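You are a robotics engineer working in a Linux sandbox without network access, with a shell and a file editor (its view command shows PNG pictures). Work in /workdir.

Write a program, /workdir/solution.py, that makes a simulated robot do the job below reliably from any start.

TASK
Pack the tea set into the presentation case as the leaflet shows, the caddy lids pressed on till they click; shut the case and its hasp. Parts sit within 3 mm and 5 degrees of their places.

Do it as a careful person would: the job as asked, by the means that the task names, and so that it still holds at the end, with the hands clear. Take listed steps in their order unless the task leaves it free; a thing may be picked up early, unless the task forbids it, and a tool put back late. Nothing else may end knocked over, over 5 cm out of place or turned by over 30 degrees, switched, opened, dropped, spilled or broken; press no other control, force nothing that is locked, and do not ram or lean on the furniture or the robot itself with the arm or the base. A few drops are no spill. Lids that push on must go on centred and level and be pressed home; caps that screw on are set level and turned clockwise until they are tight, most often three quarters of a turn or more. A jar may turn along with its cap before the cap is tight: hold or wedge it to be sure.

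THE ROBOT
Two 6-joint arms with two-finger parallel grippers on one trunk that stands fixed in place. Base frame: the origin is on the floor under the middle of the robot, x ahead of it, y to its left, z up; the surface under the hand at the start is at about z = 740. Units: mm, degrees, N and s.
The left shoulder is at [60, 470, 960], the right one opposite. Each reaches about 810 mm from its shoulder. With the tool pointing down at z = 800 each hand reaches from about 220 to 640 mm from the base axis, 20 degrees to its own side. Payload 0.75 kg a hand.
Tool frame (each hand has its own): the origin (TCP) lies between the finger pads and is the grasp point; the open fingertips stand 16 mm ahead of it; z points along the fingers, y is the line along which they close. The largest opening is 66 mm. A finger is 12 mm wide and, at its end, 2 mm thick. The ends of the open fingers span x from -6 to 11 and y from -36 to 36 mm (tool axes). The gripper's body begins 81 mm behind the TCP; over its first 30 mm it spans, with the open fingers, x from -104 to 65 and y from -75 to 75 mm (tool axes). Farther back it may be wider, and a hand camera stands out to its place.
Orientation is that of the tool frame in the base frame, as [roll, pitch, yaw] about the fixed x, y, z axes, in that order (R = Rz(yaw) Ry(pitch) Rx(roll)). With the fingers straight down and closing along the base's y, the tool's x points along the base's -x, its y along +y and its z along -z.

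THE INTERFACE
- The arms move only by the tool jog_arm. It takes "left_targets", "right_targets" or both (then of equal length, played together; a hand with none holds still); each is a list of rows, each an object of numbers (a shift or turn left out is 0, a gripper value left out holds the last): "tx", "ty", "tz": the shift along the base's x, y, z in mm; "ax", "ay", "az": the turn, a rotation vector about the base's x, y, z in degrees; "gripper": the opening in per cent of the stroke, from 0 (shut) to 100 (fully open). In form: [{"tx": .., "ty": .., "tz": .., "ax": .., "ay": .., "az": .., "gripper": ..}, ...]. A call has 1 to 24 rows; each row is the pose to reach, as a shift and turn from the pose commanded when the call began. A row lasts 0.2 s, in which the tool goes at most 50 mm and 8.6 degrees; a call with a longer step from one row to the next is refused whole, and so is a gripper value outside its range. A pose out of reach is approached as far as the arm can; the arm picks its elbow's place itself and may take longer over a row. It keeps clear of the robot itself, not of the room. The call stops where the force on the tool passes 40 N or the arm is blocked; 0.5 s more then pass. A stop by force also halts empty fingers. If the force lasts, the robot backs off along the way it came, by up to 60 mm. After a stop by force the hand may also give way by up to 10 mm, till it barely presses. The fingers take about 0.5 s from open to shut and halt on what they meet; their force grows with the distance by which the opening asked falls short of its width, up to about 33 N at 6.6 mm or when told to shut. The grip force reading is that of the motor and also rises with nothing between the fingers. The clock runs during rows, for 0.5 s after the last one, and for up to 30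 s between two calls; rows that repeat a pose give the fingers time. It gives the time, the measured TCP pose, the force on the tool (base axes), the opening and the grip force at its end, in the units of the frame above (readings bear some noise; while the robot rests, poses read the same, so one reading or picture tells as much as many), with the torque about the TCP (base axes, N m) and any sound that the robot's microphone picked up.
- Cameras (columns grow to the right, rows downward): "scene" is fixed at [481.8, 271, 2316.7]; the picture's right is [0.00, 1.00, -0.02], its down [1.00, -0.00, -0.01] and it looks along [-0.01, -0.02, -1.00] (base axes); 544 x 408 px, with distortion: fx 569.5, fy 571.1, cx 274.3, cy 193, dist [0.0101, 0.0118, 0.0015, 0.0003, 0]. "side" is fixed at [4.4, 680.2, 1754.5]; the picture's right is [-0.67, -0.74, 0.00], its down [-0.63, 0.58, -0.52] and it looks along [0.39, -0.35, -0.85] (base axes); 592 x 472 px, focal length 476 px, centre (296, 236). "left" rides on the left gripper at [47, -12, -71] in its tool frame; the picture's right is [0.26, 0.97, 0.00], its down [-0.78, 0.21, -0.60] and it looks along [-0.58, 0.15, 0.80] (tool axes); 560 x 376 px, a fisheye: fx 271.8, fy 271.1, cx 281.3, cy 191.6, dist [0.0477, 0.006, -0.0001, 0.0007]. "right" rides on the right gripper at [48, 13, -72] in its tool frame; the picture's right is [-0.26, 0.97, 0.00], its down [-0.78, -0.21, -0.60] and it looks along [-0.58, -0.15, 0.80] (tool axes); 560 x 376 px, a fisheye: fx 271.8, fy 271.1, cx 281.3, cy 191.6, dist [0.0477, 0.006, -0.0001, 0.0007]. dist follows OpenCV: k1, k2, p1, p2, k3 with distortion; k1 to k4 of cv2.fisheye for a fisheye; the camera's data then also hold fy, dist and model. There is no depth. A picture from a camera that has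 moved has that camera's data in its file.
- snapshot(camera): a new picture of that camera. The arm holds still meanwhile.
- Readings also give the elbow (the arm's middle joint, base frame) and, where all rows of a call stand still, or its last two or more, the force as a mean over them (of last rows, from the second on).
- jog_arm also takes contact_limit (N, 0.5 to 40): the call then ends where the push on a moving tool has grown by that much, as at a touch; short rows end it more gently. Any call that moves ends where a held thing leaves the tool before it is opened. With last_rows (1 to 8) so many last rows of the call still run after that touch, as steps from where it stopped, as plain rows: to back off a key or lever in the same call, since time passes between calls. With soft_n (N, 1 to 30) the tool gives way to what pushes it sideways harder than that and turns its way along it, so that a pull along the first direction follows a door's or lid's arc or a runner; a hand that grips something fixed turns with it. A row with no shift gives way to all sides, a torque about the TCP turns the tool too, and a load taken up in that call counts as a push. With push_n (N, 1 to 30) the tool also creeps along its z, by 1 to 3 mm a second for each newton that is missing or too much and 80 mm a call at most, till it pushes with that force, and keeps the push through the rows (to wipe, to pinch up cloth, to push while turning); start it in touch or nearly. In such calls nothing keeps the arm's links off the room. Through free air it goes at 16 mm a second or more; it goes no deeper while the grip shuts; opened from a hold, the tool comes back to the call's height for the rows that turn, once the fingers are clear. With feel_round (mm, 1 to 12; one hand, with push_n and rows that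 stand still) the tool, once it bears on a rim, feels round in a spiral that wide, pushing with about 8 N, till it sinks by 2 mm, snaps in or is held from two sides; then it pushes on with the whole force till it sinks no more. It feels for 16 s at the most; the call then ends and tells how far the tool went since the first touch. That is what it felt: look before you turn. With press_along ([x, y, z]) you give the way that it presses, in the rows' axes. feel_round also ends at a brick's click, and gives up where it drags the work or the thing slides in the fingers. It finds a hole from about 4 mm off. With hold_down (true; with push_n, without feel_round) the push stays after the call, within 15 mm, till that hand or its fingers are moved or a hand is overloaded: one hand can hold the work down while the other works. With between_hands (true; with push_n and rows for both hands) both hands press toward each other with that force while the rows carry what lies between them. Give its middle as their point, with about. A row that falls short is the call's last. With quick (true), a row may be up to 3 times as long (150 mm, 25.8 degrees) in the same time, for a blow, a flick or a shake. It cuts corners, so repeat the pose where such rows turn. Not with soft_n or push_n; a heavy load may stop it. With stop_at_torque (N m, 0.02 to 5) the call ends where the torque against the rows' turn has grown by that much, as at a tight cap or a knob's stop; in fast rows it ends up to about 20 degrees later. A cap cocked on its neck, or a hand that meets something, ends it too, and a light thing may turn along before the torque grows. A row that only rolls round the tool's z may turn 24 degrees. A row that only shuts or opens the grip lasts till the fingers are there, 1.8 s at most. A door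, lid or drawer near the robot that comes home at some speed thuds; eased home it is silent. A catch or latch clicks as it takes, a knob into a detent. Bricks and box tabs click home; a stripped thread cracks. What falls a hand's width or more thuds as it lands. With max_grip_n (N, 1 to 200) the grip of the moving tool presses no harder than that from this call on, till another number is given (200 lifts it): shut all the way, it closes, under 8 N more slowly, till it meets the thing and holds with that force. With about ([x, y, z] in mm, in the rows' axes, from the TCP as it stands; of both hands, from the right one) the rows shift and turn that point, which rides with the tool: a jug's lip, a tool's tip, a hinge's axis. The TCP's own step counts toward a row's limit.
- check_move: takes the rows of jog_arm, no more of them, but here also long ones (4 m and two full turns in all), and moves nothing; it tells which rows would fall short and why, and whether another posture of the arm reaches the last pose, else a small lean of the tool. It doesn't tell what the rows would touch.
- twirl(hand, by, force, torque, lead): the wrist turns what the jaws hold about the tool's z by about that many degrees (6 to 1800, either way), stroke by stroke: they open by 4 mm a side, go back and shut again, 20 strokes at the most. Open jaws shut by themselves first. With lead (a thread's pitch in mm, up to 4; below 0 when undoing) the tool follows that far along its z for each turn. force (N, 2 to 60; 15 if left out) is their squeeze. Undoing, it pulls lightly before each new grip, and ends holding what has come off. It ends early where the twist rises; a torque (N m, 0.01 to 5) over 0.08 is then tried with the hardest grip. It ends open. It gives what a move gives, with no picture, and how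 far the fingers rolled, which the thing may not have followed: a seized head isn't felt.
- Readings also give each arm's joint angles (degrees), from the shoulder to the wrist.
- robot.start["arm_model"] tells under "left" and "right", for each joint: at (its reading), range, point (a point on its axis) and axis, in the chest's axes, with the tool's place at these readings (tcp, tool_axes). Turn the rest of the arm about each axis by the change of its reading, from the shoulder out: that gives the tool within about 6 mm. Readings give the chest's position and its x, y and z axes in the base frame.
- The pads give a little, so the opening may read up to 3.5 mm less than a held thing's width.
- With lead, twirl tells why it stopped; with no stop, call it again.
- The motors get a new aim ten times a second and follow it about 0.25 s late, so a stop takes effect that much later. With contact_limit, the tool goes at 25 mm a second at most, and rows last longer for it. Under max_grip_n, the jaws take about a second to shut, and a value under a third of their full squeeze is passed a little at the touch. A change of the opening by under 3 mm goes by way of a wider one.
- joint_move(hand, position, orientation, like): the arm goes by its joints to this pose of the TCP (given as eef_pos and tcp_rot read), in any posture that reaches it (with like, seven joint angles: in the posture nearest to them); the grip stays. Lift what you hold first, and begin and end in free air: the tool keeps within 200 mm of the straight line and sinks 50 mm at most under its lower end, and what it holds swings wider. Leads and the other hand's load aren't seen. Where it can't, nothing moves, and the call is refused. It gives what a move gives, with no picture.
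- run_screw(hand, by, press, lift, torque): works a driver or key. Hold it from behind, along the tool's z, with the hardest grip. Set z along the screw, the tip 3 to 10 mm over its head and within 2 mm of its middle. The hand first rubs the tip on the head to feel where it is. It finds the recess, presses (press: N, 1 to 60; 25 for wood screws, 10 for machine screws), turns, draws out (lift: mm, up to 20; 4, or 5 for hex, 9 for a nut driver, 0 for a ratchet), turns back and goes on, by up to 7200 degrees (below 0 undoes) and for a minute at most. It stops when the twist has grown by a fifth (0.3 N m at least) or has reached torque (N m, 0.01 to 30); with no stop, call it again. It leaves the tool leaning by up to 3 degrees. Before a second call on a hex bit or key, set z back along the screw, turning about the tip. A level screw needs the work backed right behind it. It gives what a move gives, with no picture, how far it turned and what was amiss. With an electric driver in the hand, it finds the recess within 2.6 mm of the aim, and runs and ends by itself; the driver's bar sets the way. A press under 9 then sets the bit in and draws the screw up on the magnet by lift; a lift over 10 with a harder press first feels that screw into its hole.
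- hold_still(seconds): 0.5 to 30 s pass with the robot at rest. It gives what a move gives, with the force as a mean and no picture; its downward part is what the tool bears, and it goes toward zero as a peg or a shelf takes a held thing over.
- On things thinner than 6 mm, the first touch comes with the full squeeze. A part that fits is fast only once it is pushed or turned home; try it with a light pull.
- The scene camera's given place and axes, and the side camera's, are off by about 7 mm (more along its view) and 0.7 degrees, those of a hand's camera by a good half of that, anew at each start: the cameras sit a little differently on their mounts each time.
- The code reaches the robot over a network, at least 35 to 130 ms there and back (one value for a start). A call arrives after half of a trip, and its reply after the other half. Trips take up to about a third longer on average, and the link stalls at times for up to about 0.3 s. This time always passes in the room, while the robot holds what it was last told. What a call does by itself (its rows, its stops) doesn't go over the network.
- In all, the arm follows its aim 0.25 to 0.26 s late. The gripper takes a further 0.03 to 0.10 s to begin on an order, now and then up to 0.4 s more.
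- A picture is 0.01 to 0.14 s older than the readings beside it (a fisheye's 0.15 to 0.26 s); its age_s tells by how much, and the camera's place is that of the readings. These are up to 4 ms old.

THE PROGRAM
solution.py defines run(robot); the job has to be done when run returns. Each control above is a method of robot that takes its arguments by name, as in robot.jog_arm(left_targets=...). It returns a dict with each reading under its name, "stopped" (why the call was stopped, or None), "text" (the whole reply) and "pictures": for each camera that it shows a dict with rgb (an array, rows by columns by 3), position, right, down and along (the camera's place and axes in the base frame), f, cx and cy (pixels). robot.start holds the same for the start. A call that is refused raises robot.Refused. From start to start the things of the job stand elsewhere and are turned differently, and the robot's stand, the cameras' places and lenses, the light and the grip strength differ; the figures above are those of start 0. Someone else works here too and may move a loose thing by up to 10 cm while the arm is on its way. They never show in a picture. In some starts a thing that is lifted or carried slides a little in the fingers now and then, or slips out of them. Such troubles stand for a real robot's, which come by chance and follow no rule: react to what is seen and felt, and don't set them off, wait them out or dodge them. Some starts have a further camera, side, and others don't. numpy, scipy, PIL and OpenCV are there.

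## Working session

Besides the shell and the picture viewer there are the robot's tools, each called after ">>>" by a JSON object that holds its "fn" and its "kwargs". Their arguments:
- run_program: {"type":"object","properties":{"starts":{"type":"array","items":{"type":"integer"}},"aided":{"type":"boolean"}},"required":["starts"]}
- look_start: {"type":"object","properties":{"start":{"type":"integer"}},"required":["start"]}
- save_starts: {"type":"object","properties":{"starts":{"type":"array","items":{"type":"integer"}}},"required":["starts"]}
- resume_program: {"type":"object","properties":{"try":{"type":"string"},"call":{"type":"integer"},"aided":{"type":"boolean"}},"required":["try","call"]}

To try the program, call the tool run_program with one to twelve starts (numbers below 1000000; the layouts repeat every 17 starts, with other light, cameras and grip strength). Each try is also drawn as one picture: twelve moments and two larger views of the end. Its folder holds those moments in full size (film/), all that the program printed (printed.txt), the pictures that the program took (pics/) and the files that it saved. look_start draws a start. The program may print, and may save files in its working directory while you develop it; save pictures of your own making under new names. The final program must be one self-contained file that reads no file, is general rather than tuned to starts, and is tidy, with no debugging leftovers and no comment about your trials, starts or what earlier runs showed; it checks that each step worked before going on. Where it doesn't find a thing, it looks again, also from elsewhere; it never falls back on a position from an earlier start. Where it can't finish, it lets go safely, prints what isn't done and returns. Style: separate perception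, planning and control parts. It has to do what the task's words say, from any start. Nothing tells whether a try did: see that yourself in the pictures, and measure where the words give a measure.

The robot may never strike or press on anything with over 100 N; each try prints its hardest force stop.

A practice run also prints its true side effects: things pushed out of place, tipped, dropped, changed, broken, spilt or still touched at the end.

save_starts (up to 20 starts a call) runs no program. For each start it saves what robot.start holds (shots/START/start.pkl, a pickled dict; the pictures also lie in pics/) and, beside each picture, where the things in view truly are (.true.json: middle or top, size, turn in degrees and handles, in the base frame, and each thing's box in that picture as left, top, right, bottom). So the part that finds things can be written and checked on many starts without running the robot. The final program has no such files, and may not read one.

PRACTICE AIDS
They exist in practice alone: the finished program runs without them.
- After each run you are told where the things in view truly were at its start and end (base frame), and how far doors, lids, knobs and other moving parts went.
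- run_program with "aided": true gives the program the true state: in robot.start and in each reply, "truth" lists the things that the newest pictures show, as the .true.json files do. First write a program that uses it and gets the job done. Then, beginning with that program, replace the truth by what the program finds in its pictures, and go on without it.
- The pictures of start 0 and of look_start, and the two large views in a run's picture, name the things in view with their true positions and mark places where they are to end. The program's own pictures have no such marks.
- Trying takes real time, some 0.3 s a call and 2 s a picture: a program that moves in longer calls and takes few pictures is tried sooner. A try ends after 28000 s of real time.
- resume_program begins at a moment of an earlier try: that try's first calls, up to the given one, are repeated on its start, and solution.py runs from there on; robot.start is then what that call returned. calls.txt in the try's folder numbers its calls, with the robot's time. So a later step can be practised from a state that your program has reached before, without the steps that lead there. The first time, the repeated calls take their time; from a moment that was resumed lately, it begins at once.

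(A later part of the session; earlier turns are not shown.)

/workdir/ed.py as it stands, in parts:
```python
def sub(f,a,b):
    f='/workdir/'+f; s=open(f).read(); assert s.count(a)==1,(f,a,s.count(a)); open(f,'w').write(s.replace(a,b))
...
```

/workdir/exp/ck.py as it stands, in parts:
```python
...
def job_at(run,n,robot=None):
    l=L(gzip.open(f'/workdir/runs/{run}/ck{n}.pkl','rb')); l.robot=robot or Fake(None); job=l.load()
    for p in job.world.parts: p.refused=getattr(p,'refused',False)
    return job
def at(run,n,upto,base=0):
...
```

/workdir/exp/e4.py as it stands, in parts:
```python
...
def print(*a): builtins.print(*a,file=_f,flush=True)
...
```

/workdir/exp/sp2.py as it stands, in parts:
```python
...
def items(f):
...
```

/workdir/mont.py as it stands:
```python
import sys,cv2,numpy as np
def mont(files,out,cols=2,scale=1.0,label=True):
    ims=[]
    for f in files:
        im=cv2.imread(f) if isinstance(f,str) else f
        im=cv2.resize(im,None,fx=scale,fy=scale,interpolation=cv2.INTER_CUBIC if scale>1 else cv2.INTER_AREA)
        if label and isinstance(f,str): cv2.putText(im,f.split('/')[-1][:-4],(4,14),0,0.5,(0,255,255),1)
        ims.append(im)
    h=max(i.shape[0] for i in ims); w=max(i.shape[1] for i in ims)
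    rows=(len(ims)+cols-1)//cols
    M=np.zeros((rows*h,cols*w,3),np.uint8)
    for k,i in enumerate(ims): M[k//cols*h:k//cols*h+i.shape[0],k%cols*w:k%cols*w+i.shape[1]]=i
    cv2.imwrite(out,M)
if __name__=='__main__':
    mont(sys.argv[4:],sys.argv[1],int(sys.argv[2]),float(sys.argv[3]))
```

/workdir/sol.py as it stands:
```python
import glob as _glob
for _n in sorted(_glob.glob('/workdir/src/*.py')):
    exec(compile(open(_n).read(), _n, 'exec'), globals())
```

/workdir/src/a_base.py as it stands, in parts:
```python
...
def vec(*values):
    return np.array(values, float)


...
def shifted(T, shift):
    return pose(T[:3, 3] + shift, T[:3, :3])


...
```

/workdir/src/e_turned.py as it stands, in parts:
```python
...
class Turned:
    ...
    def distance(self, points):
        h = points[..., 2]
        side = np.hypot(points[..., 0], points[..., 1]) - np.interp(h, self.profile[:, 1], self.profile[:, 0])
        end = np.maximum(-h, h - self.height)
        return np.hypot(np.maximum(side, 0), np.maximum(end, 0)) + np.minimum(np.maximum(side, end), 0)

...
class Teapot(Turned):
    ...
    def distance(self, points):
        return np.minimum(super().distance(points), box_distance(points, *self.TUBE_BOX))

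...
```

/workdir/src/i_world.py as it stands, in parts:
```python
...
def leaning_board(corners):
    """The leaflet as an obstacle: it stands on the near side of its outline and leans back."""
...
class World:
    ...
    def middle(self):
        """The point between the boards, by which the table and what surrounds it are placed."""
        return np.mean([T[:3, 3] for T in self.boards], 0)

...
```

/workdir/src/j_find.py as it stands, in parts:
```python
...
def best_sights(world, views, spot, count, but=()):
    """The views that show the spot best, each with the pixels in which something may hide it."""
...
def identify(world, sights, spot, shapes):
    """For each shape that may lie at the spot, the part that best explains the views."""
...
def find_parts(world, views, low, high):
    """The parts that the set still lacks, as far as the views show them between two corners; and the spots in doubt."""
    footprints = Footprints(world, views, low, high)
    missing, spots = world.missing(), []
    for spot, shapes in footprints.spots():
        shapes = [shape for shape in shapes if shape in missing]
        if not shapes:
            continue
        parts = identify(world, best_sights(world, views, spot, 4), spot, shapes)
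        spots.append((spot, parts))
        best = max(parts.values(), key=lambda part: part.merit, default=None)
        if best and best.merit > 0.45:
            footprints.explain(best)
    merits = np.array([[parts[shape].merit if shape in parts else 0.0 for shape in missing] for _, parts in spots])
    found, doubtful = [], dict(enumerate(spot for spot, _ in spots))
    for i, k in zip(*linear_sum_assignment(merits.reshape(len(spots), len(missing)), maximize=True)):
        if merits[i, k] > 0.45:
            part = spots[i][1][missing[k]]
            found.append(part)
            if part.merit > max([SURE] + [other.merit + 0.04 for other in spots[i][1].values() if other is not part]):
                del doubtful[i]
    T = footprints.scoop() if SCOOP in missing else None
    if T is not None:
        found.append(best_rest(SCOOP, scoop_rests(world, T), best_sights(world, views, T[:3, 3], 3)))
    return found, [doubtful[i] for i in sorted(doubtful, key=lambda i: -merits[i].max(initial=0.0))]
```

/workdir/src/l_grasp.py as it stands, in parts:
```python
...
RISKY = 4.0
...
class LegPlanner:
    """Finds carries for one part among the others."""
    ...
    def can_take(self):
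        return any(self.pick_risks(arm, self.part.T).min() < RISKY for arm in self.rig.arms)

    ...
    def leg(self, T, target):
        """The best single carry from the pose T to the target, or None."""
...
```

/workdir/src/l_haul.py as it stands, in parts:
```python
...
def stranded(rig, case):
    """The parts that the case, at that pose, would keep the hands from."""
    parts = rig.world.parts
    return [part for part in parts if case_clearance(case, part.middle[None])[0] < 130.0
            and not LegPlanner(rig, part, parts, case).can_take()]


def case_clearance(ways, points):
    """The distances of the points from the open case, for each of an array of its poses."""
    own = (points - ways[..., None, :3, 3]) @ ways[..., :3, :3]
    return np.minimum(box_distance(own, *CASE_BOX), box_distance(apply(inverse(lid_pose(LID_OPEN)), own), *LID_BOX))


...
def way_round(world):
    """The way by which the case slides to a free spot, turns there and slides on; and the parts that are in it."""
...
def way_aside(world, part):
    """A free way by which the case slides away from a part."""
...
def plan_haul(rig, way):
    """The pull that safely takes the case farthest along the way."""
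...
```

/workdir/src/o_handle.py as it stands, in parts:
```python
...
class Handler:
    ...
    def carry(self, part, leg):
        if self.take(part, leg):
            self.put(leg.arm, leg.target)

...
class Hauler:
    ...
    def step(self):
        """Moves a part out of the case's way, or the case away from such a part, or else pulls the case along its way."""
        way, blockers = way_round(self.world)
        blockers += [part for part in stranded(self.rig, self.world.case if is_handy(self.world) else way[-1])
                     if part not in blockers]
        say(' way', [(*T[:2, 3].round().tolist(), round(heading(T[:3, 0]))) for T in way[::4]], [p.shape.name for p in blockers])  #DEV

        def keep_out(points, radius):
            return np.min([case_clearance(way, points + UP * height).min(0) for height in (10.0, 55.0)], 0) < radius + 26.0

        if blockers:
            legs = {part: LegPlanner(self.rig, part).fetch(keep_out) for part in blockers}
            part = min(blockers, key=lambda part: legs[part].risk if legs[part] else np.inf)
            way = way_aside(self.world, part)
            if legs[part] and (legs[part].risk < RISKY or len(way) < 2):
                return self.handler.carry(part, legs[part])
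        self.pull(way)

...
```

```bash
cd /workdir; cat src/n_rig.py; ls runs/040_start84/pics | head -20
```

```text
class Rig:
    """Both arms, with their cameras, in the world."""

    def __init__(self, robot):
        self.robot = robot
        self.calibration = Calibration(robot.start, {side: Linkage(robot.start, side) for side in SIDES})
        self.world = World(self.calibration)
        self.eyes = Eyes(robot, self.world)
        self.arms = [Arm(robot, side, self.calibration) for side in SIDES]
        self.vain_eyes = []  # where the cameras were in searches that have left a part missing

    def other(self, arm):
        return self.arms[arm is self.arms[0]]

    def parking_pose(self, arm):
        y = self.world.middle[1]
        azimuth = arm.linkage.azimuth(vec(330.0, max(y + 380.0, 430.0) if arm.side == 'left' else max(y - 480.0, -470.0), 0.0))
        return pose(arm.linkage.shoulder + 265.0 * bearing(azimuth), tool_axes(azimuth))

    def parked_hand(self, arm):
        return block(*HAND_BOUNDS, self.parking_pose(arm))

    def solids_for(self, arm, but=()):
        """All that the arm has to keep clear of, the other hand as it is parked included."""
        return self.world.solids(but) + [self.parked_hand(self.other(arm))]

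    def admits(self, arm, poses, room):
        """Which of the poses leave so much room to the arm with its hand open, and are like none that it has failed at."""
        good = arm_room(arm.linkage, poses, hand_balls(FULL_GAP), self.solids_for(arm)) > room
        for T in arm.shunned:
            good &= ~are_alike(poses, T)
        return good

    def is_parked(self, arm):
        return norm(arm.miss(self.parking_pose(arm))) < 30.0

    def park(self, arm):
        if not self.is_parked(arm):
            idle = block(*HAND_BOUNDS, self.other(arm).pose)
            self._go(arm, self.parking_pose(arm), self.world.solids([arm.load]) + [idle], None if arm.load else FULL_GAP)

    def park_both(self):
        for arm in self.arms:
            self.park(arm)

    def travel(self, arm, goal, gap=None):
        """Takes the hand and its load to a pose, after the other one has made way."""
        self.park(self.other(arm))
        self._go(arm, goal, self.solids_for(arm, [arm.load]), gap)

    def _go(self, arm, goal, solids, gap):
        """Follows a route; if it can be, a load stays well over the table."""
        over_table = self.world.edge + 70.0 if arm.load else -np.inf
        limits = [(20.0, over_table), (12.0, over_table)] + [(12.0, -np.inf)] * bool(arm.load) + [(5.0, -np.inf)]
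        routes = (plan_route(arm.linkage, arm.pose, goal, arm.balls(gap or 0.0), solids, *limit) for limit in limits)
        route = next(filter(None, routes), None)
        if not route or arm.follow(route, rest=2, gap=gap)['stopped'] or arm.settle(goal, 12.0, tries=1) > 15.0:
            arm.shunned.append(goal)
            raise Trouble('the %s arm %s' % (arm.side, 'was held up on its way' if route else 'finds no free way'))

    def take_hold(self, arm, grasp, width, force):
        """Shuts the fingers on the case or on something packed; the grasp is given in the case's frame."""
        world = self.world
        self.travel(arm, backed_off(world.case @ grasp, HOVER), width + OPEN_PLAY)
        self.check_case(arm)
        arm.follow([backed_off(world.case @ grasp, 20.0)], rest=2)
        self.check_case(arm)
        if not arm.reach_in(world.case @ grasp, 20.0):
            raise Trouble('the case cannot be reached as it was seen')
        arm.set_gap(0.0, max_grip_n=force)
        say('   grip', arm.miss(world.case @ grasp), 'gap', arm.gap)  #DEV
        if abs(arm.gap - width) > 6.0:
            raise Trouble('the fingers have missed their hold')

    def check_case(self, arm):
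        if 'case' in self.eyes.look(arm).astray:
            raise Trouble('the case is not where it was')

    def get_bearings(self):
        """Moves the hands aside and finds the case and the boards; gives the view from above."""
        if not self.world.board_names and not self.world.survey_from_above(self.eyes.overhead(self.robot.start['pictures']['scene'])):
            raise Trouble('the case or a board is not in sight')
        self.park_both()
        return self.eyes.find_landmarks()

    def take_stock(self):
        """Looks for the parts whose places are not known, and takes closer looks at whatever is in doubt."""
        world = self.world
        world.unknown = []
        views = self.survey(self.busy_points(self.get_bearings()))
        visited = []
        for rounds_left in (3, 2, 1, 0):
            found, doubtful = find_parts(world, views, world.middle[:2] + (-230, -600), world.middle[:2] + (330, 580))
            fresh = [spot for spot in doubtful if all(norm(spot - other) > 25.0 for other in visited)]
            unsure = [part for part in found if rounds_left and any(norm((part.middle - spot)[:2]) < 35.0 for spot in fresh)]
            world.parts += [part for part in found if part not in unsure]
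            say('  stock', [(p.shape.name, round(p.merit, 2), p.middle.round(), round(p.tilt)) for p in found if p.merit < 0.7 or len(found) < 4], 'unsure', len(unsure), 'spots', len(fresh), 'missing', [s.name for s in world.missing()])  #DEV
            world.unknown = [spot for spot in doubtful if world.missing()
                             and all(norm((part.middle - spot)[:2]) > 35.0 for part in world.parts)]
            if not world.missing() or not fresh or not rounds_left:
                break
            for spot in fresh[:len(world.missing()) + 1]:
                visited.append(spot)
                views += self.close_looks(spot)
        self.vain_eyes = self.vain_eyes + [view.eye for view in views] if world.missing() else []

    def close_looks(self, spot):
        """Up to two close views of a spot, from different sides."""
        options = []
        for arm in self.arms:
            poses = close_viewpoints(arm.linkage, spot + 10.0 * UP)
            eyes = (poses @ self.calibration.mount(arm.side))[:, :3, 3]
            good = self.admits(arm, poses, 14.0) & ~self.world.behind_case(eyes, spot[None], 10.0)[:, 0]
            options += [(arm, T, unit(eye - spot)) for T, eye in zip(poses[good], eyes[good])]
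        views = []
        while options and len(views) < 2:
            arm, T, sight = max(options, key=lambda option: option[2][2] - 0.1 * self.is_parked(option[0]))
            options = [option for option in options if angle_between(option[2], sight) > 28.0]
            self.travel(arm, T, FULL_GAP)
            views.append(self.eyes.look(arm))
        return views

    def outlooks(self, arm, points):
        """The poses from which the arm's camera can look down at the table, each with how well it shows each point."""
        poses = viewpoints(arm.linkage)
        poses = poses[self.admits(arm, poses, 25.0)]
        cameras = poses @ self.calibration.mount(arm.side)
        return poses, np.concatenate([sight_quality(self.world, self.eyes.blank[arm.side], cameras[i:i + 100], points)
                                      for i in range(0, len(poses), 100)])

    def acquaint(self, arm):
        """Takes the view that shows most of the landmarks, to learn the arm's errors."""
        world = self.world
        points = np.vstack([apply(T, world.landmark_outline(name, 900.0 * UP).point[::3] + UP)
                            for name, T in world.landmarks().items()])
        poses, qualities = self.outlooks(arm, points)
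        self.travel(arm, poses[np.sqrt(qualities).sum(1).argmax()], FULL_GAP)
        return self.eyes.look(arm)

    def survey(self, points, most=16):
        """Takes views till each point has been shown well twice; gives the views."""
        options = [(arm, T, quality) for arm in self.arms for T, quality in zip(*self.outlooks(arm, points))]
        qualities = np.array([option[2] for option in options])
        places = np.array([T[:3, 3] for _, T, _ in options])
        eyes = np.array([(T @ self.calibration.mount(arm.side))[:3, 3] for arm, T, _ in options])
        for eye in self.vain_eyes:
            qualities[np.linalg.norm(eyes - eye, axis=1) < 70.0] *= 0.5
        chosen, need, enough = [], np.full(len(points), 2.0), max(0.03 * len(points), 1.5)
        while len(chosen) < most:
            gains = np.minimum(qualities, need) @ np.minimum(need, 1.5)
            if gains.max() < enough:
                break
            best = gains.argmax()
            chosen.append(options[best][:2])
            need = np.maximum(need - qualities[best], 0.0)
            nearby = np.linalg.norm(places - places[best], axis=1) < 90.0
            qualities[nearby] *= np.where(qualities[best] > 0.2, 0.2, 1.0)
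        views = []
        for arm in sorted(self.arms, key=self.is_parked):
            poses = [T for owner, T in chosen if owner is arm]
            if not self.world.parts:
                views.append(self.acquaint(arm))
            while poses:
                nearest = np.argmin([norm((arm.linkage.solve(T)[0] - arm.angles) * vec(2, 2, 2, 1, 1, 0.5)) for T in poses])
                T = poses.pop(nearest)
                if self.admits(arm, T[None], 12.0)[0]:
                    self.travel(arm, T, FULL_GAP)
                    views.append(self.eyes.look(arm))
        for view in views:
            self.eyes.relocate(view)
        return views

    def busy_points(self, view):
        """Points of the work area in which an overhead view shows neither bare ground nor a known part."""
        chart, world = Chart(view, TABLE_Z + 15.0), self.world
        known = np.zeros_like(view.hidden)
        for hull in world.covers():
            paint_hull(known, view, hull)
        busy = ~among(chart.labels, (TABLE, BOARD)) & (sample(grown(known, 2), view.project(chart.points)) == 0)
        busy = cv2.dilate(cv2.morphologyEx(np.uint8(busy), cv2.MORPH_OPEN, np.ones((3, 3))), np.ones((5, 5)))
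        points = chart.points[::5, ::5][busy[::5, ::5] > 0]
        points = points[world.in_work_area(points) & ~world.over_case(points, 15.0)]
        in_case = apply(world.case, [(x, y, INSERT_TOP) for x in range(-140, 141, 35) for y in range(-80, 81, 40)])
        return np.vstack([points, in_case]) if world.parts else points
000_left.json
000_left.png
000_right.json
000_right.png
000_scene.json
000_scene.png
000_side.json
000_side.png
004_scene.json
004_scene.png
007_left.json
007_left.png
009_left.json
009_left.png
012_left.json
012_left.png
014_left.json
014_left.png
017_left.json
017_left.png
```

```bash
cd /workdir; cat src/i_world.py; cat > exp/t9.py <<'E'
from ck import *
from mont import mont
job=job_at('040_start84',54); print(job.world.leaflet)
job,views,top=at('040_start84',0,54) if 0 else (job,None,None)
import glob
fs=sorted(glob.glob('/workdir/runs/040_start84/pics/0[45]*.png')); print([f[-14:] for f in fs])
ims=[cv2.imread('/workdir/runs/040_start84/pics/004_scene.png')[:376]]+[cv2.imread(f) for f in fs[-5:]]
ims[0]=cv2.copyMakeBorder(ims[0],0,0,0,16,0)
mont(ims,'v/a.png',3,1.0)
E
./py exp/t9.py
```

```text
# ======================================================================
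# Perception: what stands where
# ======================================================================

class Solid:
    """An obstacle: a distance function in the frame T, and points that enclose it."""

    def __init__(self, T, distance, points):
        self.to_own, self.distance = inverse(T), distance
        points = apply(T, points)
        self.low, self.high = points.min(0), points.max(0)


def block(low, high, T=np.eye(4)):
    low, high = vec(*low), vec(*high)
    return Solid(T, lambda points: box_distance(points, low, high), box_points(low, high))


def leaning_board(corners):
    """The leaflet as an obstacle: it stands on the near side of its outline and leans back."""
    along = np.roll(corners, -1, 0) - corners
    normals = unit(np.cross(along, UP))
    normals *= np.sign(np.sum(normals * (corners - corners.mean(0)), 1))[:, None]
    normals[:, 2] = 0.3 * np.maximum(-normals[:, 0], 0.0)
    offsets = np.sum(normals * corners, 1) + 10.0
    return Solid(pose(), lambda points: np.max(points @ normals.T - offsets, -1),
                 np.vstack([corners - 20.0, corners + vec(20, 20, 320)]))


class World:
    """The case, the boards, the leaflet and the parts, as far as they have been seen."""

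    def __init__(self, calibration):
        self.calibration = calibration
        self.board_names, self.leaflet, self.parts, self.unknown = [], None, [], []
        self.lid_angle, self.lid_touched, self.hasp_shut = LID_OPEN, False, False

    @property
    def case(self):
        return self.calibration.landmark('case')

    @property
    def lid(self):
        return self.case @ lid_pose(self.lid_angle)

    @property
    def boards(self):
        return [self.calibration.landmark(name) for name in self.board_names]

    @property
    def middle(self):
        """The point between the boards, by which the table and what surrounds it are placed."""
        return np.mean([T[:3, 3] for T in self.boards], 0)

    @property
    def edge(self):
        """How far ahead the table begins."""
        return self.middle[0] - TABLE_NEAR

    def landmarks(self):
        return {name: self.calibration.landmark(name) for name in ['case'] + self.board_names}

    def behind_case(self, eye, points, margin=0.0):
        """Whether the lid, or for points beside it the case's lower half, stands in the line of sight."""
        return crosses_box(self.lid, LID_BOX, eye, points, margin) | (
            crosses_box(self.case, CASE_BOX, eye, points, margin) & ~self.over_case(points, 1.0))

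    def landmark_outline(self, name, eye):
        """The edges of a landmark, in its own frame, that the case leaves in sight."""
        if name == 'case' and not self.lid_angle:
            return shut_case_outline(eye)
        filled = [part.place.name for part in self.parts if part.place]
        edges = case_outline(eye, filled) if name == 'case' else board_outline(eye)
        T = self.calibration.landmark(name)
        return edges[~self.behind_case(apply(T, eye), apply(T, edges.point), 2.5)]

    def survey_from_above(self, view):
        """Finds the case, the boards and the leaflet afresh in an overhead view."""
        lid_angles = [0.0, 45.0, 60.0, 75.0, 88.0, LID_OPEN] if self.lid_touched else [LID_OPEN]
        seen, boards = spot_case(view, lid_angles, self.case if self.parts else None), spot_boards(view)
        if not seen or len(boards) < 2:
            return False
        case, self.lid_angle = seen
        before, self.board_names = self.landmarks() if self.board_names else {}, ['left board', 'right board']
        for name, T in zip(['case'] + self.board_names, [case] + boards):
            self.calibration.set_landmark(name, T)
        self.follow(before)
        self.update_leaflet(view)
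        return True

    def update_leaflet(self, view):
        """Takes the leaflet's outline from an overhead view, unless that shows less of it than an earlier one."""
        def area(corners):
            return 0.0 if corners is None else cv2.contourArea(np.float32(corners[:, :2]))

        corners = spot_leaflet(view)
        if area(corners) > 0.9 * area(self.leaflet):
            self.leaflet = corners

    def in_work_area(self, points):
        offset = points - self.middle
        inside = (offset[..., 0] > -TABLE_NEAR - 3) & (offset[..., 0] < 400) & (offset[..., 1] > -595) & (offset[..., 1] < 575)
        if self.leaflet is not None:
            inside &= leaning_board(self.leaflet).distance(points) > 0
        return inside

    def over_case(self, points, margin=0.0):
        return np.all(np.abs(apply(inverse(self.case), points)[..., :2]) < CASE_HALF + margin, -1)

    def ground(self, points):
        """The height of what lies under the points: the table, a board or the case's insert."""
        height = np.full(np.shape(points)[:-1], TABLE_Z)
        for T in self.boards:
            height[np.all(np.abs(apply(inverse(T), points)[..., :2]) < BOARD_HALF, -1)] += BOARD_THICK
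        return np.where(self.over_case(points), TABLE_Z + INSERT_TOP, height)

    def dropped(self, shape, T):
        """The pose at which the shape, lowered straight, meets the ground."""
        points = apply(T, shape.body)
        return shifted(T, UP * np.max(self.ground(points) - points[:, 2]))

    def follow(self, before):
        """Parts go along with the landmark that bears them; before has the landmarks' earlier poses."""
        for name, T in before.items():
            change, half = self.calibration.landmark(name) @ inverse(T), CASE_HALF if name == 'case' else BOARD_HALF
            for part in self.parts:
                if np.all(np.abs(apply(inverse(T), part.middle)[:2]) < half):
                    part.T = change @ part.T

    def packed(self, place):
        return next((part for part in self.parts if part.place is place), None)

    def beneath(self, place):
        """The packed parts on which the one at this place stands."""
        return [self.packed(place.base)] + self.beneath(place.base) if place and place.base else []

    def target_at(self, place):
        """The target at a place; where the part stands on another, it goes halfway toward that one's middle."""
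        T = self.case @ place.T
        if place.base:
            off = self.packed(place.base).top - T[:3, 3]
            T = shifted(T, off * vec(1, 1, 0) * (1.0 if place.shape in CADDY_LIDS else 0.5))
        return Target(T, place)

    def seated(self, part, place):
        """The part's pose, level and at the place's height."""
        return pose([*part.middle[:2], place.T[2, 3] + TABLE_Z], turn_z(heading(part.T[:3, 0])))

    def place_under(self, part):
        """The open place, if any, in which the part seems to sit."""
        for place in PLACES:
            if place.shape is part.shape and not self.packed(place) and all(self.beneath(place)):
                if norm(part.middle - apply(self.case @ place.T, part.shape.middle)) < 8.0 and part.tilt < 15.0:
                    return place
        return None

    def skew(self, part):
        """The angle by which a part that is not round is turned from the case's long side."""
        return 0.0 if part.shape.round else wrap(2 * (heading(part.T[:3, 0]) - heading(self.case[:3, 0]))) / 2

    def is_seated(self, part, place, leeway=0.0):
        """Whether the part is seen to sit at the place, both in the case and on the part that bears it."""
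        goal, shape = self.case @ place.T, part.shape
        aside = norm((part.middle - goal[:3, 3])[:2])
        astride = max([0.0] + [norm((part.middle - base.middle)[:2]) for base in self.beneath(place)])
        raised = apply(part.T, shape.body[shape.body[:, 2] == 0.0])[:, 2].max() - goal[2, 3]
        turned = abs(self.skew(part))
        say('   judged', part.middle - apply(goal, shape.middle), 'tilt %.1f turned %.1f aside %.1f raised %.1f astride %.1f' % (part.tilt, turned, aside, raised, astride))  #DEV
        return max(aside - (2.0 if place.base else 3.6), astride - 3.2, raised - 5.0, part.tilt - 5.0, turned - 3.5) < leeway

    def missing(self):
        """The shape of each part of the set that has not been found."""
        return [shape for shape, count in TEA_SET.items()
                for _ in range(count - sum(part.shape is shape for part in self.parts))]

    def case_hulls(self):
        return [apply(self.case, box_points(*CASE_BOX, 6)), apply(self.lid, box_points(*LID_BOX, 6))]

    def covers(self):
        """Convex things that may hide the landmarks; a packed part counts from just above the insert."""
        floor = vec(-np.inf, -np.inf, TABLE_Z + INSERT_TOP + 4.0)
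        return [np.maximum(hull, floor) if part.place else hull for part in self.parts for hull in part.hulls()]

    def case_solids(self, T=None):
        """The case's lower half and its lid, as it stands or at the pose T."""
        T = self.case if T is None else T
        return [Solid(T, case_distance, box_points(*CASE_BOX)),
                Solid(T @ lid_pose(self.lid_angle), lid_distance, np.vstack([box_points(*LID_BOX), box_points(*HASP_BOX)]))]

    def part_solids(self, but=()):
        return [Solid(part.T, part.shape.distance, np.vstack(part.shape.hulls)) for part in self.parts if part not in but] + [
            block(spot - vec(28, 28, 7), spot + vec(28, 28, 52)) for spot in self.unknown]

    def grounds(self, case=None):
        """What parts stand on: the table, the boards and the case's lower half."""
        return [block((self.edge - 15, -1500, 0), (1500, 1500, TABLE_Z)), self.case_solids(case)[0]] + [
            Solid(T, board_distance, box_points(vec(*-BOARD_HALF, 0), vec(*BOARD_HALF, BOARD_THICK))) for T in self.boards]

    def furniture(self):
        """The robot's stand, the wall shelf and the linen at the table's right end, and the leaflet."""
        x, y = self.middle[:2]
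        solids = [block((-300, -700, 0), (176, 700, 872)), block((x - 325, -1500, 1257), (1500, y - 649, 2000)),
                  block((x - 200, -1500, 0), (1500, y - 600, TABLE_Z + 35))]
        return solids + ([] if self.leaflet is None else [leaning_board(self.leaflet)])

    def obstacles(self, but=()):
        return self.furniture() + self.case_solids()[1:] + self.part_solids(but)

    def solids(self, but=()):
        return self.grounds() + self.obstacles(but)

    def hidden_at(self, view, point, but=()):
        """The pixels in which something may hide a part at the point."""
        mask = np.zeros_like(view.hidden)
        case, lid = self.case_hulls()
        if not self.over_case(point, 10.0):
            ahead = point + np.linspace(0, 1, 40)[:, None] * (view.eye - point)
            for solid, hull in zip(self.case_solids(), (case, lid)):
                if solid.distance(apply(solid.to_own, ahead)).min() < 30.0 and self.behind(view, point, solid):
                    paint_hull(mask, view, hull)
        sight = unit(point - view.eye)
        for part in self.parts:
            offset = part.middle - point
            if part not in but and offset @ sight < -5.0 and norm(np.cross(offset, sight)) < 100.0:
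                for hull in part.hulls():
                    paint_hull(mask, view, hull)
        return grown(mask, 2) | view.hidden

    @staticmethod
    def behind(view, point, solid):
        """Whether the way from the point to the camera leads toward the solid."""
        here, nearer = solid.distance(apply(solid.to_own, [point, point + 20.0 * unit(view.eye - point)]))
        return nearer < here + 3.0
[[ 692.   40.  740.]
 [ 700.  412.  740.]
 [ 788.  700.  740.]
 [ 816.  732.  740.]
 [1036.  448.  740.]
 [1036.  148.  740.]
 [ 880.   36.  740.]]
['/040_right.png', '/043_right.png', '/045_right.png', '/048_right.png', '/050_right.png', '/052_right.png', '/056_right.png']
```

View /workdir/v/a.png

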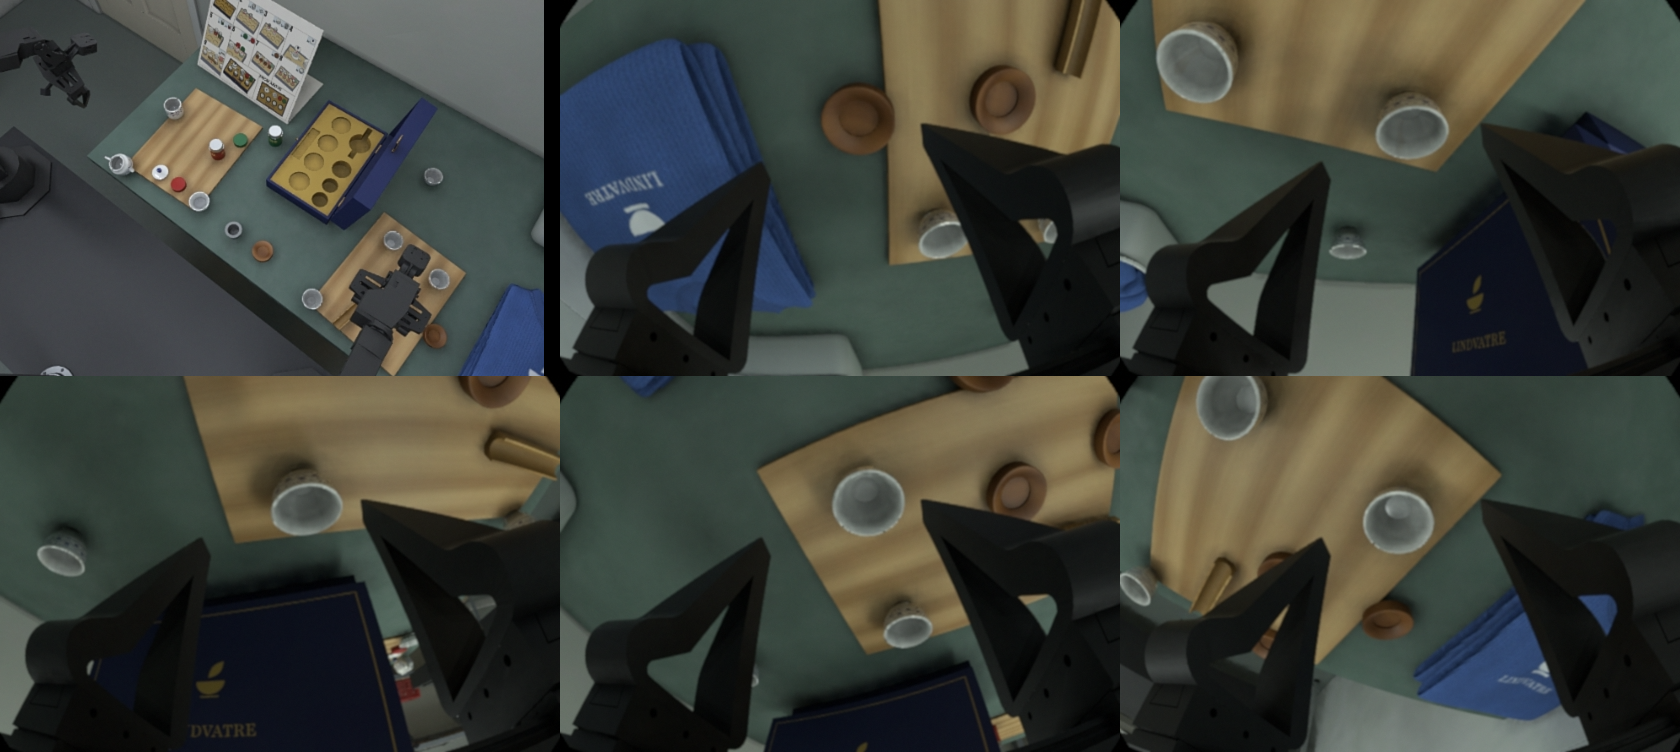

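```bash
cd /workdir; cat src/k_plan.py; cat > exp/t10.py <<'E'
from ck import *
job=job_at('040_start84',231); rig=job.rig; W=rig.world
way,bl=way_round(W); print(len(way),[p.shape.name for p in bl])
p=stranded(rig,way[-1])[0]; a=way_aside(W,p); print(len(a))
h=plan_haul(rig,way); print(h.merit,len(h.way),h.width)
E
./py exp/t10.py
```

```text
# ======================================================================
# Planning: room for the arm, routes and viewpoints
# ======================================================================

FULL_GAP = 66.0
FAR = 40.0


class Trouble(Exception):
    """A step did not work out."""


class Lost(Trouble):
    """A part is no longer where it was thought to be."""

    def __init__(self, part, how):
        super().__init__('the %s %s' % (part.shape.name, how))
        self.part = part


def between(a, b, shift_step, turn_step):
    """Poses on the straight way from a to b, without a."""
    d = difference(b, a)
    count = max(1, math.ceil(max(norm(d[:3]) / shift_step, norm(d[3:]) / turn_step)))
    return [moved(a, d * i / count) for i in range(1, count + 1)]


def are_alike(poses, T):
    """Which of the poses lie within a hand's width and some 25 degrees of T."""
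    return (np.linalg.norm(poses[:, :3, 3] - T[:3, 3], axis=1) < 100.0) & (np.sum(poses[:, :3, :3] * T[:3, :3], (1, 2)) > 2.8)


def room_of(points, radii, solids):
    """For each row of balls, the least distance to the solids, up to FAR."""
    room = np.full(points.shape[:-1], FAR)
    radii = np.broadcast_to(radii, room.shape)
    reach = FAR + radii.max()
    low, high = points.min(1) - reach, points.max(1) + reach
    for solid in solids:
        near = np.flatnonzero(np.all((low < solid.high) & (high > solid.low), 1))
        if len(near):
            room[near] = np.minimum(room[near], solid.distance(apply(solid.to_own, points[near])) - radii[near])
    return room.min(1)


def arm_room(linkage, poses, balls, solids):
    """The room that the arm, and the balls that ride with its tool, have at each pose; far below 0 out of reach."""
    poses = np.reshape(poses, (-1, 4, 4))
    angles, spare = linkage.solve(poses)
    room = np.full(len(poses), -1000.0)
    within = spare > 0
    if within.any():
        hand = balls[:, :3] @ np.swapaxes(poses[within, :3, :3], 1, 2) + poses[within, None, :3, 3]
        room[within] = np.minimum(room_of(*linkage.balls(angles[within]), solids), room_of(hand, balls[:, 3], solids))
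    return room


def swing(linkage, a, b, pace=(34.0, 6.7)):
    """Poses from a to b, without a, as the joints turn together; they lie at most a pace (mm, degrees) apart."""
    begin, end = linkage.solve(np.array([a, b]))[0]
    shares = np.linspace(0.0, 1.0, 41)
    poses = linkage.tool(begin + shares[:, None] * (end - begin))
    steps = np.array([difference(second, first) for first, second in zip(poses, poses[1:])])
    paces = np.max([np.linalg.norm(steps[:, :3], axis=1) / pace[0], np.linalg.norm(steps[:, 3:], axis=1) / pace[1],
                    np.full(40, np.abs(end - begin).max() / 40 / 8.0) + 1e-6], 0)
    total = np.r_[0.0, np.cumsum(paces)]
    shares = np.interp(np.linspace(0.0, total[-1], math.ceil(total[-1]) + 1)[1:], total, shares)
    return list(linkage.tool(begin + shares[:, None] * (end - begin)))


def raised(linkage, T, level, pull):
    """The pose lifted to the level and drawn toward the shoulder, by more where it would be out of reach."""
    inward = -bearing(linkage.azimuth(T[:3, 3]))
    for more in range(0, 200, 15):
        via = shifted(T, UP * max(level - T[2, 3], 0.0) + inward * (pull + more))
        if linkage.solve(via)[1] > 0.5:
            return via
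    return T


def detours(linkage, start, goal):
    """The corners of ways between two poses, the lowest and straightest first.

    The last ones swing inward before the arm stretches or folds, which takes the elbow round things at its side.
    """
    def swung(T, azimuth):
        return turned_about(T, linkage.shoulder, turn_z(azimuth - linkage.azimuth(T[:3, 3])))

    lowest, inward = min(start[2, 3], goal[2, 3]), -np.sign(linkage.shoulder[1])
    options = [(lift, pulls) for lift in (0, 20, 45, 70, 100, 140, 190, 250, 310)
               for pulls in ((0, 0), (70, 70), (0, 110), (110, 0), (160, 160))]
    options.sort(key=lambda option: option[0] + 0.6 * sum(option[1]))
    for swerve in (None, 0.0, 15.0, 30.0, 45.0):
        for lift, pulls in options:
            ends = [raised(linkage, T, lowest + lift, pull) if lift or pull else T for T, pull in zip((start, goal), pulls)]
            if swerve is None:
                yield ends
            elif not any(pulls):
                azimuth = inward * (max(inward * linkage.azimuth(T[:3, 3]) for T in ends) + swerve)
                yield [ends[0], swung(ends[0], azimuth), swung(ends[1], azimuth), ends[1]]


def plan_route(linkage, start, goal, balls, solids, margin, nearest):
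    """The lowest way between two poses that keeps the margin and has no x under nearest, as far as its ends allow."""
    nearest = min(nearest, start[0, 3] - 6.0, goal[0, 3] - 6.0)
    end_room = arm_room(linkage, [start, goal], balls, solids)
    if end_room[1] < -100:
        return None
    end_room[0] = max(end_room[0], -100)
    for corners in detours(linkage, start, goal):
        first, last, pairs = corners[0], corners[-1], list(zip(corners, corners[1:]))
        poses = np.array(between(start, first, 15.0, 6.0) + [T for pair in pairs for T in swing(linkage, *pair, (25.0, 8.0))]
                         + between(last, goal, 15.0, 6.0))
        if poses[:, 0, 3].min() < nearest:
            continue
        from_ends = np.array([np.linalg.norm(poses[:, :3, 3] - T[:3, 3], axis=1) for T in (start, goal)])
        needed = np.minimum(margin, np.min(end_room[:, None] + 0.15 * from_ends, 0) - 1.0)
        room = arm_room(linkage, poses, balls, solids)
        if end_room[0] <= -100:
            room[from_ends[0] < 20.0] = FAR
        if np.all(room > np.maximum(needed, -50.0)):
            swings = [T for pair in pairs for T in swing(linkage, *pair) + [pair[1]] * (pair[1] is not goal)]
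            return [first] * (2 if first is not start else 0) + swings + [goal] * (last is not goal)
    return None


def sight_quality(world, blank, cameras, points):
    """How well each camera pose shows each point (0 to 1); blank is a view that tells which pixels are hidden."""
    eyes = cameras[:, :3, 3]
    offsets = points - eyes[:, None]
    distance = np.linalg.norm(offsets, axis=-1)
    free = sample(blank.inset, blank.lens.project(offsets @ cameras[:, :3, :3]), 0.0)
    quality = np.clip(free * distance / blank.lens.f[0] / 35.0, 0, 1) * np.clip(330.0 / distance, 0, 1) ** 2
    quality *= np.clip((-offsets[..., 2] / distance - 0.5) / 0.2, 0, 1)
    return quality * ~world.behind_case(eyes, points)


def viewpoints(linkage):
    """Poses of the tool from which its camera looks down at the table."""
    poses = [pose(linkage.shoulder * vec(1, 1, 0) + distance * bearing(azimuth) + height * UP,
                  tool_axes(azimuth, lean, roll))
             for distance, lean in ((240, -8), (310, 0), (380, 0), (450, 0), (520, 5), (590, 15))
             for azimuth in range(-75, 76, 10) for height in (930.0, 1000.0) for roll in (0, -55, 55)]
    return np.array([T for T in poses if T[0, 3] > 220])


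def close_viewpoints(linkage, spot):
    """Poses of the tool from which its camera has a close view of the spot."""
    return np.array([pose(spot, tool_axes(linkage.azimuth(spot) + skew, lean)) @ pose(vec(25.0, 0.0, -110.0))
                     for skew in range(-120, 121, 30) for lean in (0, 20, 40, 55)])
27 []
1
1.2878102165661844 26 48.300000000000004
```

```bash
cd /workdir; python3 - <<'E'
from ed import *
sub('src/l_haul.py',"""    parts = rig.world.parts
    return [part for part in parts if case_clearance(case, part.middle[None])[0] < 130.0
            and not LegPlanner(rig, part, parts, case).can_take()]""","""    parts, far_away = rig.world.parts, shifted(case, vec(2000.0, 0.0, 0.0))
    return [part for part in parts if case_clearance(case, part.middle[None])[0] < 130.0
            and not LegPlanner(rig, part, parts, case).can_take() and LegPlanner(rig, part, parts, far_away).can_take()]""")
sub('src/o_handle.py',"""            way = way_aside(self.world, part)
            if legs[part] and (legs[part].risk < RISKY or len(way) < 2):
                return self.handler.carry(part, legs[part])
""","""            leg, aside = legs[part], way_aside(self.world, part)
            if leg and (leg.risk < RISKY or len(aside) < 3):
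                return self.handler.carry(part, leg)
            if len(aside) > 2:
                way = aside
""")
sub('src/n_rig.py',"world.middle[:2] + (330, 580)","world.middle[:2] + (375, 580)")
sub('src/j_find.py',"""        parts = identify(world, best_sights(world, views, spot, 4), spot, shapes)
""","""        parts = identify(world, best_sights(world, views, spot, 4), spot, shapes)
        parts = {shape: part for shape, part in parts.items() if not world.on_leaflet(part.middle)}
""")
sub('src/i_world.py',"""        if self.leaflet is not None:
            inside &= leaning_board(self.leaflet).distance(points) > 0
        return inside
""","""        return inside & ~self.on_leaflet(points)

    def on_leaflet(self, points):
        return np.False_ if self.leaflet is None else leaning_board(self.leaflet).distance(points) <= 0
""")
E
cat fpall; cat exp/fp.py | head -40; cat src/o_handle.py | sed -n 1,227p
```

```text
./py exp/fp.py 0 1 2 3 4 5 6 7 8 > v/o1.txt 2>&1 & ./py exp/fp.py 9 10 11 12 13 14 15 16 > v/o2.txt 2>&1; wait; cat v/o1.txt v/o2.txt
from mk import *
NAMES={'bamboo saucer':'saucer','flowered cup':'cup','tea sieve':'sieve'}
def align(W,truth):
    A=np.array([t['centre'] for t in truth if 'case' not in t['name']]); B=np.array([min((p.middle for p in W.parts),key=lambda m:norm(m-a)) for a in A]); k=np.linalg.norm(A-B,axis=1)<20; A,B=A[k],B[k]
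    a,b=A-A.mean(0),B-B.mean(0); R=turn_z(math.degrees(math.atan2(np.sum(b[:,0]*a[:,1]-b[:,1]*a[:,0]),np.sum(a[:,:2]*b[:,:2])))); return pose((A.mean(0)-R@B.mean(0))*(1,1,0),R)
def check(i,W,truth,verbose=True):
    M=align(W,truth); out=[]
    for t in truth:
        if 'case' in t['name']: continue
        n=NAMES.get(t['name'],t['name']); p=min(W.parts,key=lambda p:norm(apply(M,p.middle)-t['centre'])); e=apply(M,p.middle)-t['centre']
        if p.shape.name!=n or norm(e)>20: out.append(f"MISS {n} {t['centre']} tilt {t['tilt']} got {p.shape.name} {p.merit:.2f}"); continue
        if abs(e[2])>3 or norm(e)>4 or abs(p.tilt-t['tilt'])>5 or p.merit<.6 or (n=='teapot' and abs(wrap(heading(p.T[:3,0])-t['yaw']))>6): out.append(f"{n} e{np.round(e)} tilt {p.tilt:.0f}/{t['tilt']} m {p.merit:.2f}"+(f" yaw {heading(p.T[:3,0]):.0f}/{t['yaw']}" if n=='teapot' else ''))
    print(i,len(W.parts),[s.name for s in W.missing()],'; '.join(out),flush=True)
if __name__=='__main__':
  for i in map(int,sys.argv[1:]):
    D=load(i); W=D['world']; t0=time.process_time()
    W.parts,doubt=find_parts(W,D['views'],W.middle[:2]+(-230,-600),W.middle[:2]+(400,580))
    print('%.0fs'%(time.process_time()-t0),[(int(d[0]-W.middle[0]),int(d[1]-W.middle[1])) for d in doubt if min(norm(p.middle-d) for p in W.parts)>45],end=' '); check(i,W,D['truth'])
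    pickle.dump([(p.shape.name,p.T) for p in W.parts],open(f'exp/parts{i}.pkl','wb'))


# ======================================================================
# Control: taking parts and setting them down
# ======================================================================

GENTLE_GRIP, LIGHT_GRIP, FIRM_GRIP, FULL_GRIP = 5.0, 12.0, 32.0, 200.0
GRIP_FORCES = {TEAPOT: 20.0, PITCHER: 20.0, **dict.fromkeys((RED_CADDY, GREEN_CADDY) + CADDY_LIDS, FIRM_GRIP)}
DELICATE = (INFUSER, SIEVE, CUP)  # they need no squeeze while they hang upright
SEEN, WELL_SEEN = 0.45, 0.53
BLOCKED = 3.8  # a load that stays so far above where it is sent rests on something


class Handler:
    """Carries parts, one leg at a time."""

    def __init__(self, rig):
        self.rig, self.world, self.eyes = rig, rig.world, rig.eyes
        self.refusals = dict.fromkeys(PLACES, 0)  # how often a part has been found sitting badly there
        self.clicked = set()  # the places at which a lid has clicked

    def carry(self, part, leg):
        if self.take(part, leg):
            self.put(leg.arm, leg.target)

    def take(self, part, leg):
        """Picks the part up, unless a close look shows that the grasp has to be planned anew."""
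        arm, shape = leg.arm, part.shape
        ahead = apply(inverse(leg.grasp), shape.body)
        clear = min(21.0 - ahead[np.abs(ahead[:, 0]) < 16.0, 2].min(), HOVER)
        self.rig.travel(arm, backed_off(part.T @ leg.grasp, HOVER), opening(shape, OPEN_PLAY))
        if not self.is_in_place(arm, part):
            return False
        arm.follow([backed_off(part.T @ leg.grasp, clear)], rest=2)
        if not self.is_in_place(arm, part):
            arm.back_off(HOVER - clear)
            return False
        if not arm.reach_in(part.T @ leg.grasp, clear):
            raise Lost(part, 'cannot be reached as it was seen')
        force = GRIP_FORCES.get(shape, LIGHT_GRIP)
        arm.set_gap(0.0, max_grip_n=force)
        say('   grip', arm.miss(part.T @ leg.grasp), 'gap', arm.gap, 'width', shape.width)  #DEV
        if not shape.width - 6.0 < arm.gap < shape.width + 3.0:
            raise Lost(part, 'is not between the fingers')
        hold = inverse(arm.pose) @ part.T
        hold[1, 3] -= apply(hold, UP * shape.grip[0])[1]
        sunk = max(float(self.world.ground(part.middle)) - part.T[2, 3], 0.0) if part.tilt < 35 else 0.0
        arm.carry(part, hold)
        arm.clicked = False
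        if shape in DELICATE and part.tilt < 10.0:
            force = GENTLE_GRIP
        arm.follow([shifted(arm.pose, UP * (24.0 + sunk))], CREEP, free=False, max_grip_n=force)
        say('   lifted gap', arm.gap, 'force', self.rig.robot.last[arm.side + '_finger_force'])  #DEV
        return True

    def is_in_place(self, arm, part):
        """Looks at the part, and tells whether it is near enough to where it was for its grasp to stay good."""
        shape, view = part.shape, self.eyes.look(arm)
        seen = see_again(self.world, view, part)
        dev_view('hover', view, seen, part)  #DEV
        if seen.merit < SEEN:
            raise Lost(part, 'is not where it was')
        if shape.round:
            seen.T = pose(seen.T[:3, 3], turn_onto(part.T[:3, 2], seen.T[:3, 2]) @ part.T[:3, :3])
        change, part.T = difference(seen.T, part.T), seen.T
        return norm(change[:3]) < 7.0 and norm(change[3:]) < 9.0

    def put(self, arm, target):
        """Sets the arm's load down at the target; tells the world where it has come to rest."""
        for _ in range(6):
            seat = self.line_up(arm, target)
            if self.enter(arm, seat, target) and self.bring_home(arm, seat, target):
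                return self.let_go(arm, target, seat)
            self.world.calibration.loosen('case', (2.0, 2.0, 0.7))
            arm.follow([shifted(seat, UP * (target.entry + 10.0))], CREEP, free=False)
        raise Trouble('the %s does not go into its place' % arm.load.shape.name)

    def aim(self, arm, target):
        """The tool's pose with the load on the target, as a function that follows what further looks reveal."""
        part, world = arm.load, self.world
        target = world.target_at(target.place) if target.place else target
        risks, poses = LegPlanner(self.rig, part).place_risks(arm, target, inverse(arm.hold)[None], 8.0)
        say('   put risk %.2f' % risks.min())  #DEV
        if not np.isfinite(risks.min()):
            raise Trouble('the %s cannot be set down as it is held' % part.shape.name)
        risks = risks[:, 0] * np.where(are_alike(poses[:, 0], arm.pose), 0.5, 1.0)
        rest = poses[risks.argmin(), 0] @ arm.hold
        in_case = inverse(world.case) @ rest
        return lambda: (world.case @ in_case if target.place else rest) @ inverse(arm.hold)

    def line_up(self, arm, target):
        """Brings the load just over the target; gives the tool's pose with the load seated."""
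        seat, part = self.aim(arm, target), arm.load
        for looks in range(7):
            before = seat()
            off = difference(before, arm.pose)
            near = norm(off[:2]) < 25.0 and norm(off[3:]) < 8.0
            if near:
                arm.follow([shifted(before, UP * (target.entry + 8.0))], CREEP, rest=2)
            else:
                self.rig.travel(arm, shifted(before, UP * (target.entry + 20.0)))
            hold = arm.hold  #DEV
            view = self.eyes.look(arm)
            dev_view('held', view, part, Part(part.shape, arm.pose @ hold))  #DEV
            if target.place and 'case' in view.astray:
                raise Trouble('the case is not where it was')
            change = difference(seat(), before)
            if norm(change[3:]) > 7.0:
                seat = self.aim(arm, target)
            elif not target.place or near and (norm(change[:3]) < 2.5 or looks > 3):
                return seat()
        raise Trouble('the %s cannot be lined up' % part.shape.name)

    def enter(self, arm, seat, target):
        """Takes the load past the rim of its place; tells whether it has gone in, as far as its height can tell."""
        foot, stop = arm.hold[:3, 3], stop_height(arm, target)
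        path = way_in(self.rig, arm, seat, target)
        arm.follow(path[:1], CREEP, rest=2)
        arm.settle(path[0], 0.9 if target.place else 2.5, foot, 4)
        say('   above', arm.miss(path[0], foot), 'stop %.1f' % stop)  #DEV
        if not target.place:
            return True
        arm.follow(path[1:], (2.5, 2.5), free=False, rest=2)
        say('   entered', arm.miss(seat, foot), 'entry', target.entry, 'turn', difference(arm.pose, seat)[3:])  #DEV
        passed = max(target.entry - 4.0, stop + 2.2)
        if arm.height_over(seat) > passed:
            arm.descend(seat, max(target.entry - 9.0, stop - 0.5))
        return arm.height_over(seat) < passed

    def bring_home(self, arm, seat, target):
        """Takes the load the rest of its way down; tells whether it may be let go."""
        if target.place and arm.load.shape in CADDY_LIDS:
            return self.press_home(arm, seat, target.place)
        foot, stop = arm.hold[:3, 3], stop_height(arm, target)
        if target.place and target.place.base and norm(arm.miss(seat, foot)[:2]) > 1.2:
            arm.settle(shifted(seat, UP * (stop + 3.0)), 0.9, foot, 2)
            say('   centred', arm.miss(seat, foot))  #DEV
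        short = arm.height_over(seat) - stop
        if short > 1.5:
            short = arm.descend(seat, stop) - stop
        on_rim = target.place and short > BLOCKED and target.entry - stop - short < 8.0
        if short > 2.0 and not on_rim:
            short = min(arm.descend(seat, stop - min(short, 3.5)) - stop, short)
        return not target.place or short < BLOCKED

    def press_home(self, arm, seat, place):
        """Presses a caddy's lid down, harder and harder, till it clicks or goes astray; tells whether it has clicked."""
        inward = -bearing(arm.linkage.azimuth(seat[:3, 3]))
        for depth in (1.0, 8.0, 16.0, 25.0, 35.0):
            if not arm.clicked:
                arm.follow([shifted(seat, depth * (0.25 * inward - UP))], (5.0, 4.0), free=False, rest=3)
            miss = arm.miss(seat, arm.hold[:3, 3])
            say('   pressed', depth, miss, arm.force, arm.clicked)  #DEV
            if arm.clicked or norm(miss[:2]) > 5.0 or not -3.5 < miss[2] < (4.5 if depth > 1.0 else 7.0):
                break
        arm.relax()
        self.world.calibration.loosen('case', (2.0, 2.0, 0.7))
        if arm.clicked:
            self.clicked.add(place)
        return arm.clicked

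    def let_go(self, arm, target, seat):
        """Opens the fingers, backs off, and sees how the part has come to rest."""
        part, place, world = arm.load, target.place, self.world
        T, gap = seat @ arm.hold, opening(part.shape, RELEASE_PLAY)
        for _ in range(3):
            arm.set_gap(gap)
            if arm.gap > gap - 3.5:
                break
            say('   wedged', arm.gap, arm.height_over(seat))  #DEV
            arm.set_gap(0.0)
            arm.follow([shifted(arm.pose, 3.0 * UP)], CREEP, free=False, rest=2)
        arm.carry(None, None)
        part.T, part.place = T if place else world.dropped(part.shape, T), place
        arm.back_off()
        if place:
            world.calibration.loosen('case', (0.7, 0.7, 0.25))
            return self.judge(part, place, [self.eyes.look(arm)])
        view = self.eyes.look(arm)
        seen = see_again(world, view, part)
        dev_view('left', view, seen, part)  #DEV
        if seen.merit < SEEN:
            raise Lost(part, 'is not seen where it was set down')
        part.T = seen.T

    def judge(self, part, place, views):
        """Takes the part for packed, or leaves it to be set there anew, each time with more leeway.

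        Where the views leave a doubt, it looks from other sides. Once in, the infuser and a caddy's lid cannot be
        lifted without what bears them.
        """
        world = self.world
        leeway = 4.0 if part.shape in CADDY_LIDS else 2.0 if part.shape is INFUSER else 0.3 * self.refusals[place]
        seen = see_packed(world, views, part, place) if views else Part(part.shape, part.T)
        if views: dev_view('left', views[0], seen, part)  #DEV
        part.place = None
        if seen.merit < WELL_SEEN or not world.is_seated(seen, place, leeway):
            views = views + self.rig.close_looks(part.top)
            seen = see_packed(world, views, part, place)
            dev_view('again', views[-1], seen, part)  #DEV
        if seen.merit < SEEN:
            raise Lost(part, 'is not seen where it was set down')
        if world.is_seated(seen, place, leeway) and (part.shape not in CADDY_LIDS or place in self.clicked):
            part.T, part.place = world.seated(seen, place), place
        else:
            part.T, part.refused = seen.T, True
            self.refusals[place] += 1
            self.clicked.discard(place)

    def straighten(self, teapot):
        """Turns the packed teapot back by its neck, if what was put into it has left it askew."""
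        rig, world = self.rig, self.world
        for _ in range(3):
            seen = see_packed(world, rig.close_looks(teapot.top), teapot, teapot.place)
            say('   teapot #%d merit %.2f skew %.1f' % (rig.robot.n, seen.merit, world.skew(seen)))  #DEV
            skew = world.skew(seen)
            if abs(skew) < 2.0:
                return
            arm, grasp = plan_twist(rig, teapot)
            rig.take_hold(arm, grasp, TEAPOT_NECK.width, LIGHT_GRIP)
            foot = apply(world.case, teapot.place.T[:3, 3])
            arm.follow([turned_about(arm.pose, foot, turn_z(-1.3 * skew))], (2.0, 1.0), free=False, rest=2)
            arm.set_gap(opening(TEAPOT_NECK, RELEASE_PLAY))
            arm.back_off()
            teapot.T = pose(foot, turn_z(heading(seen.T[:3, 0]) - skew))
```

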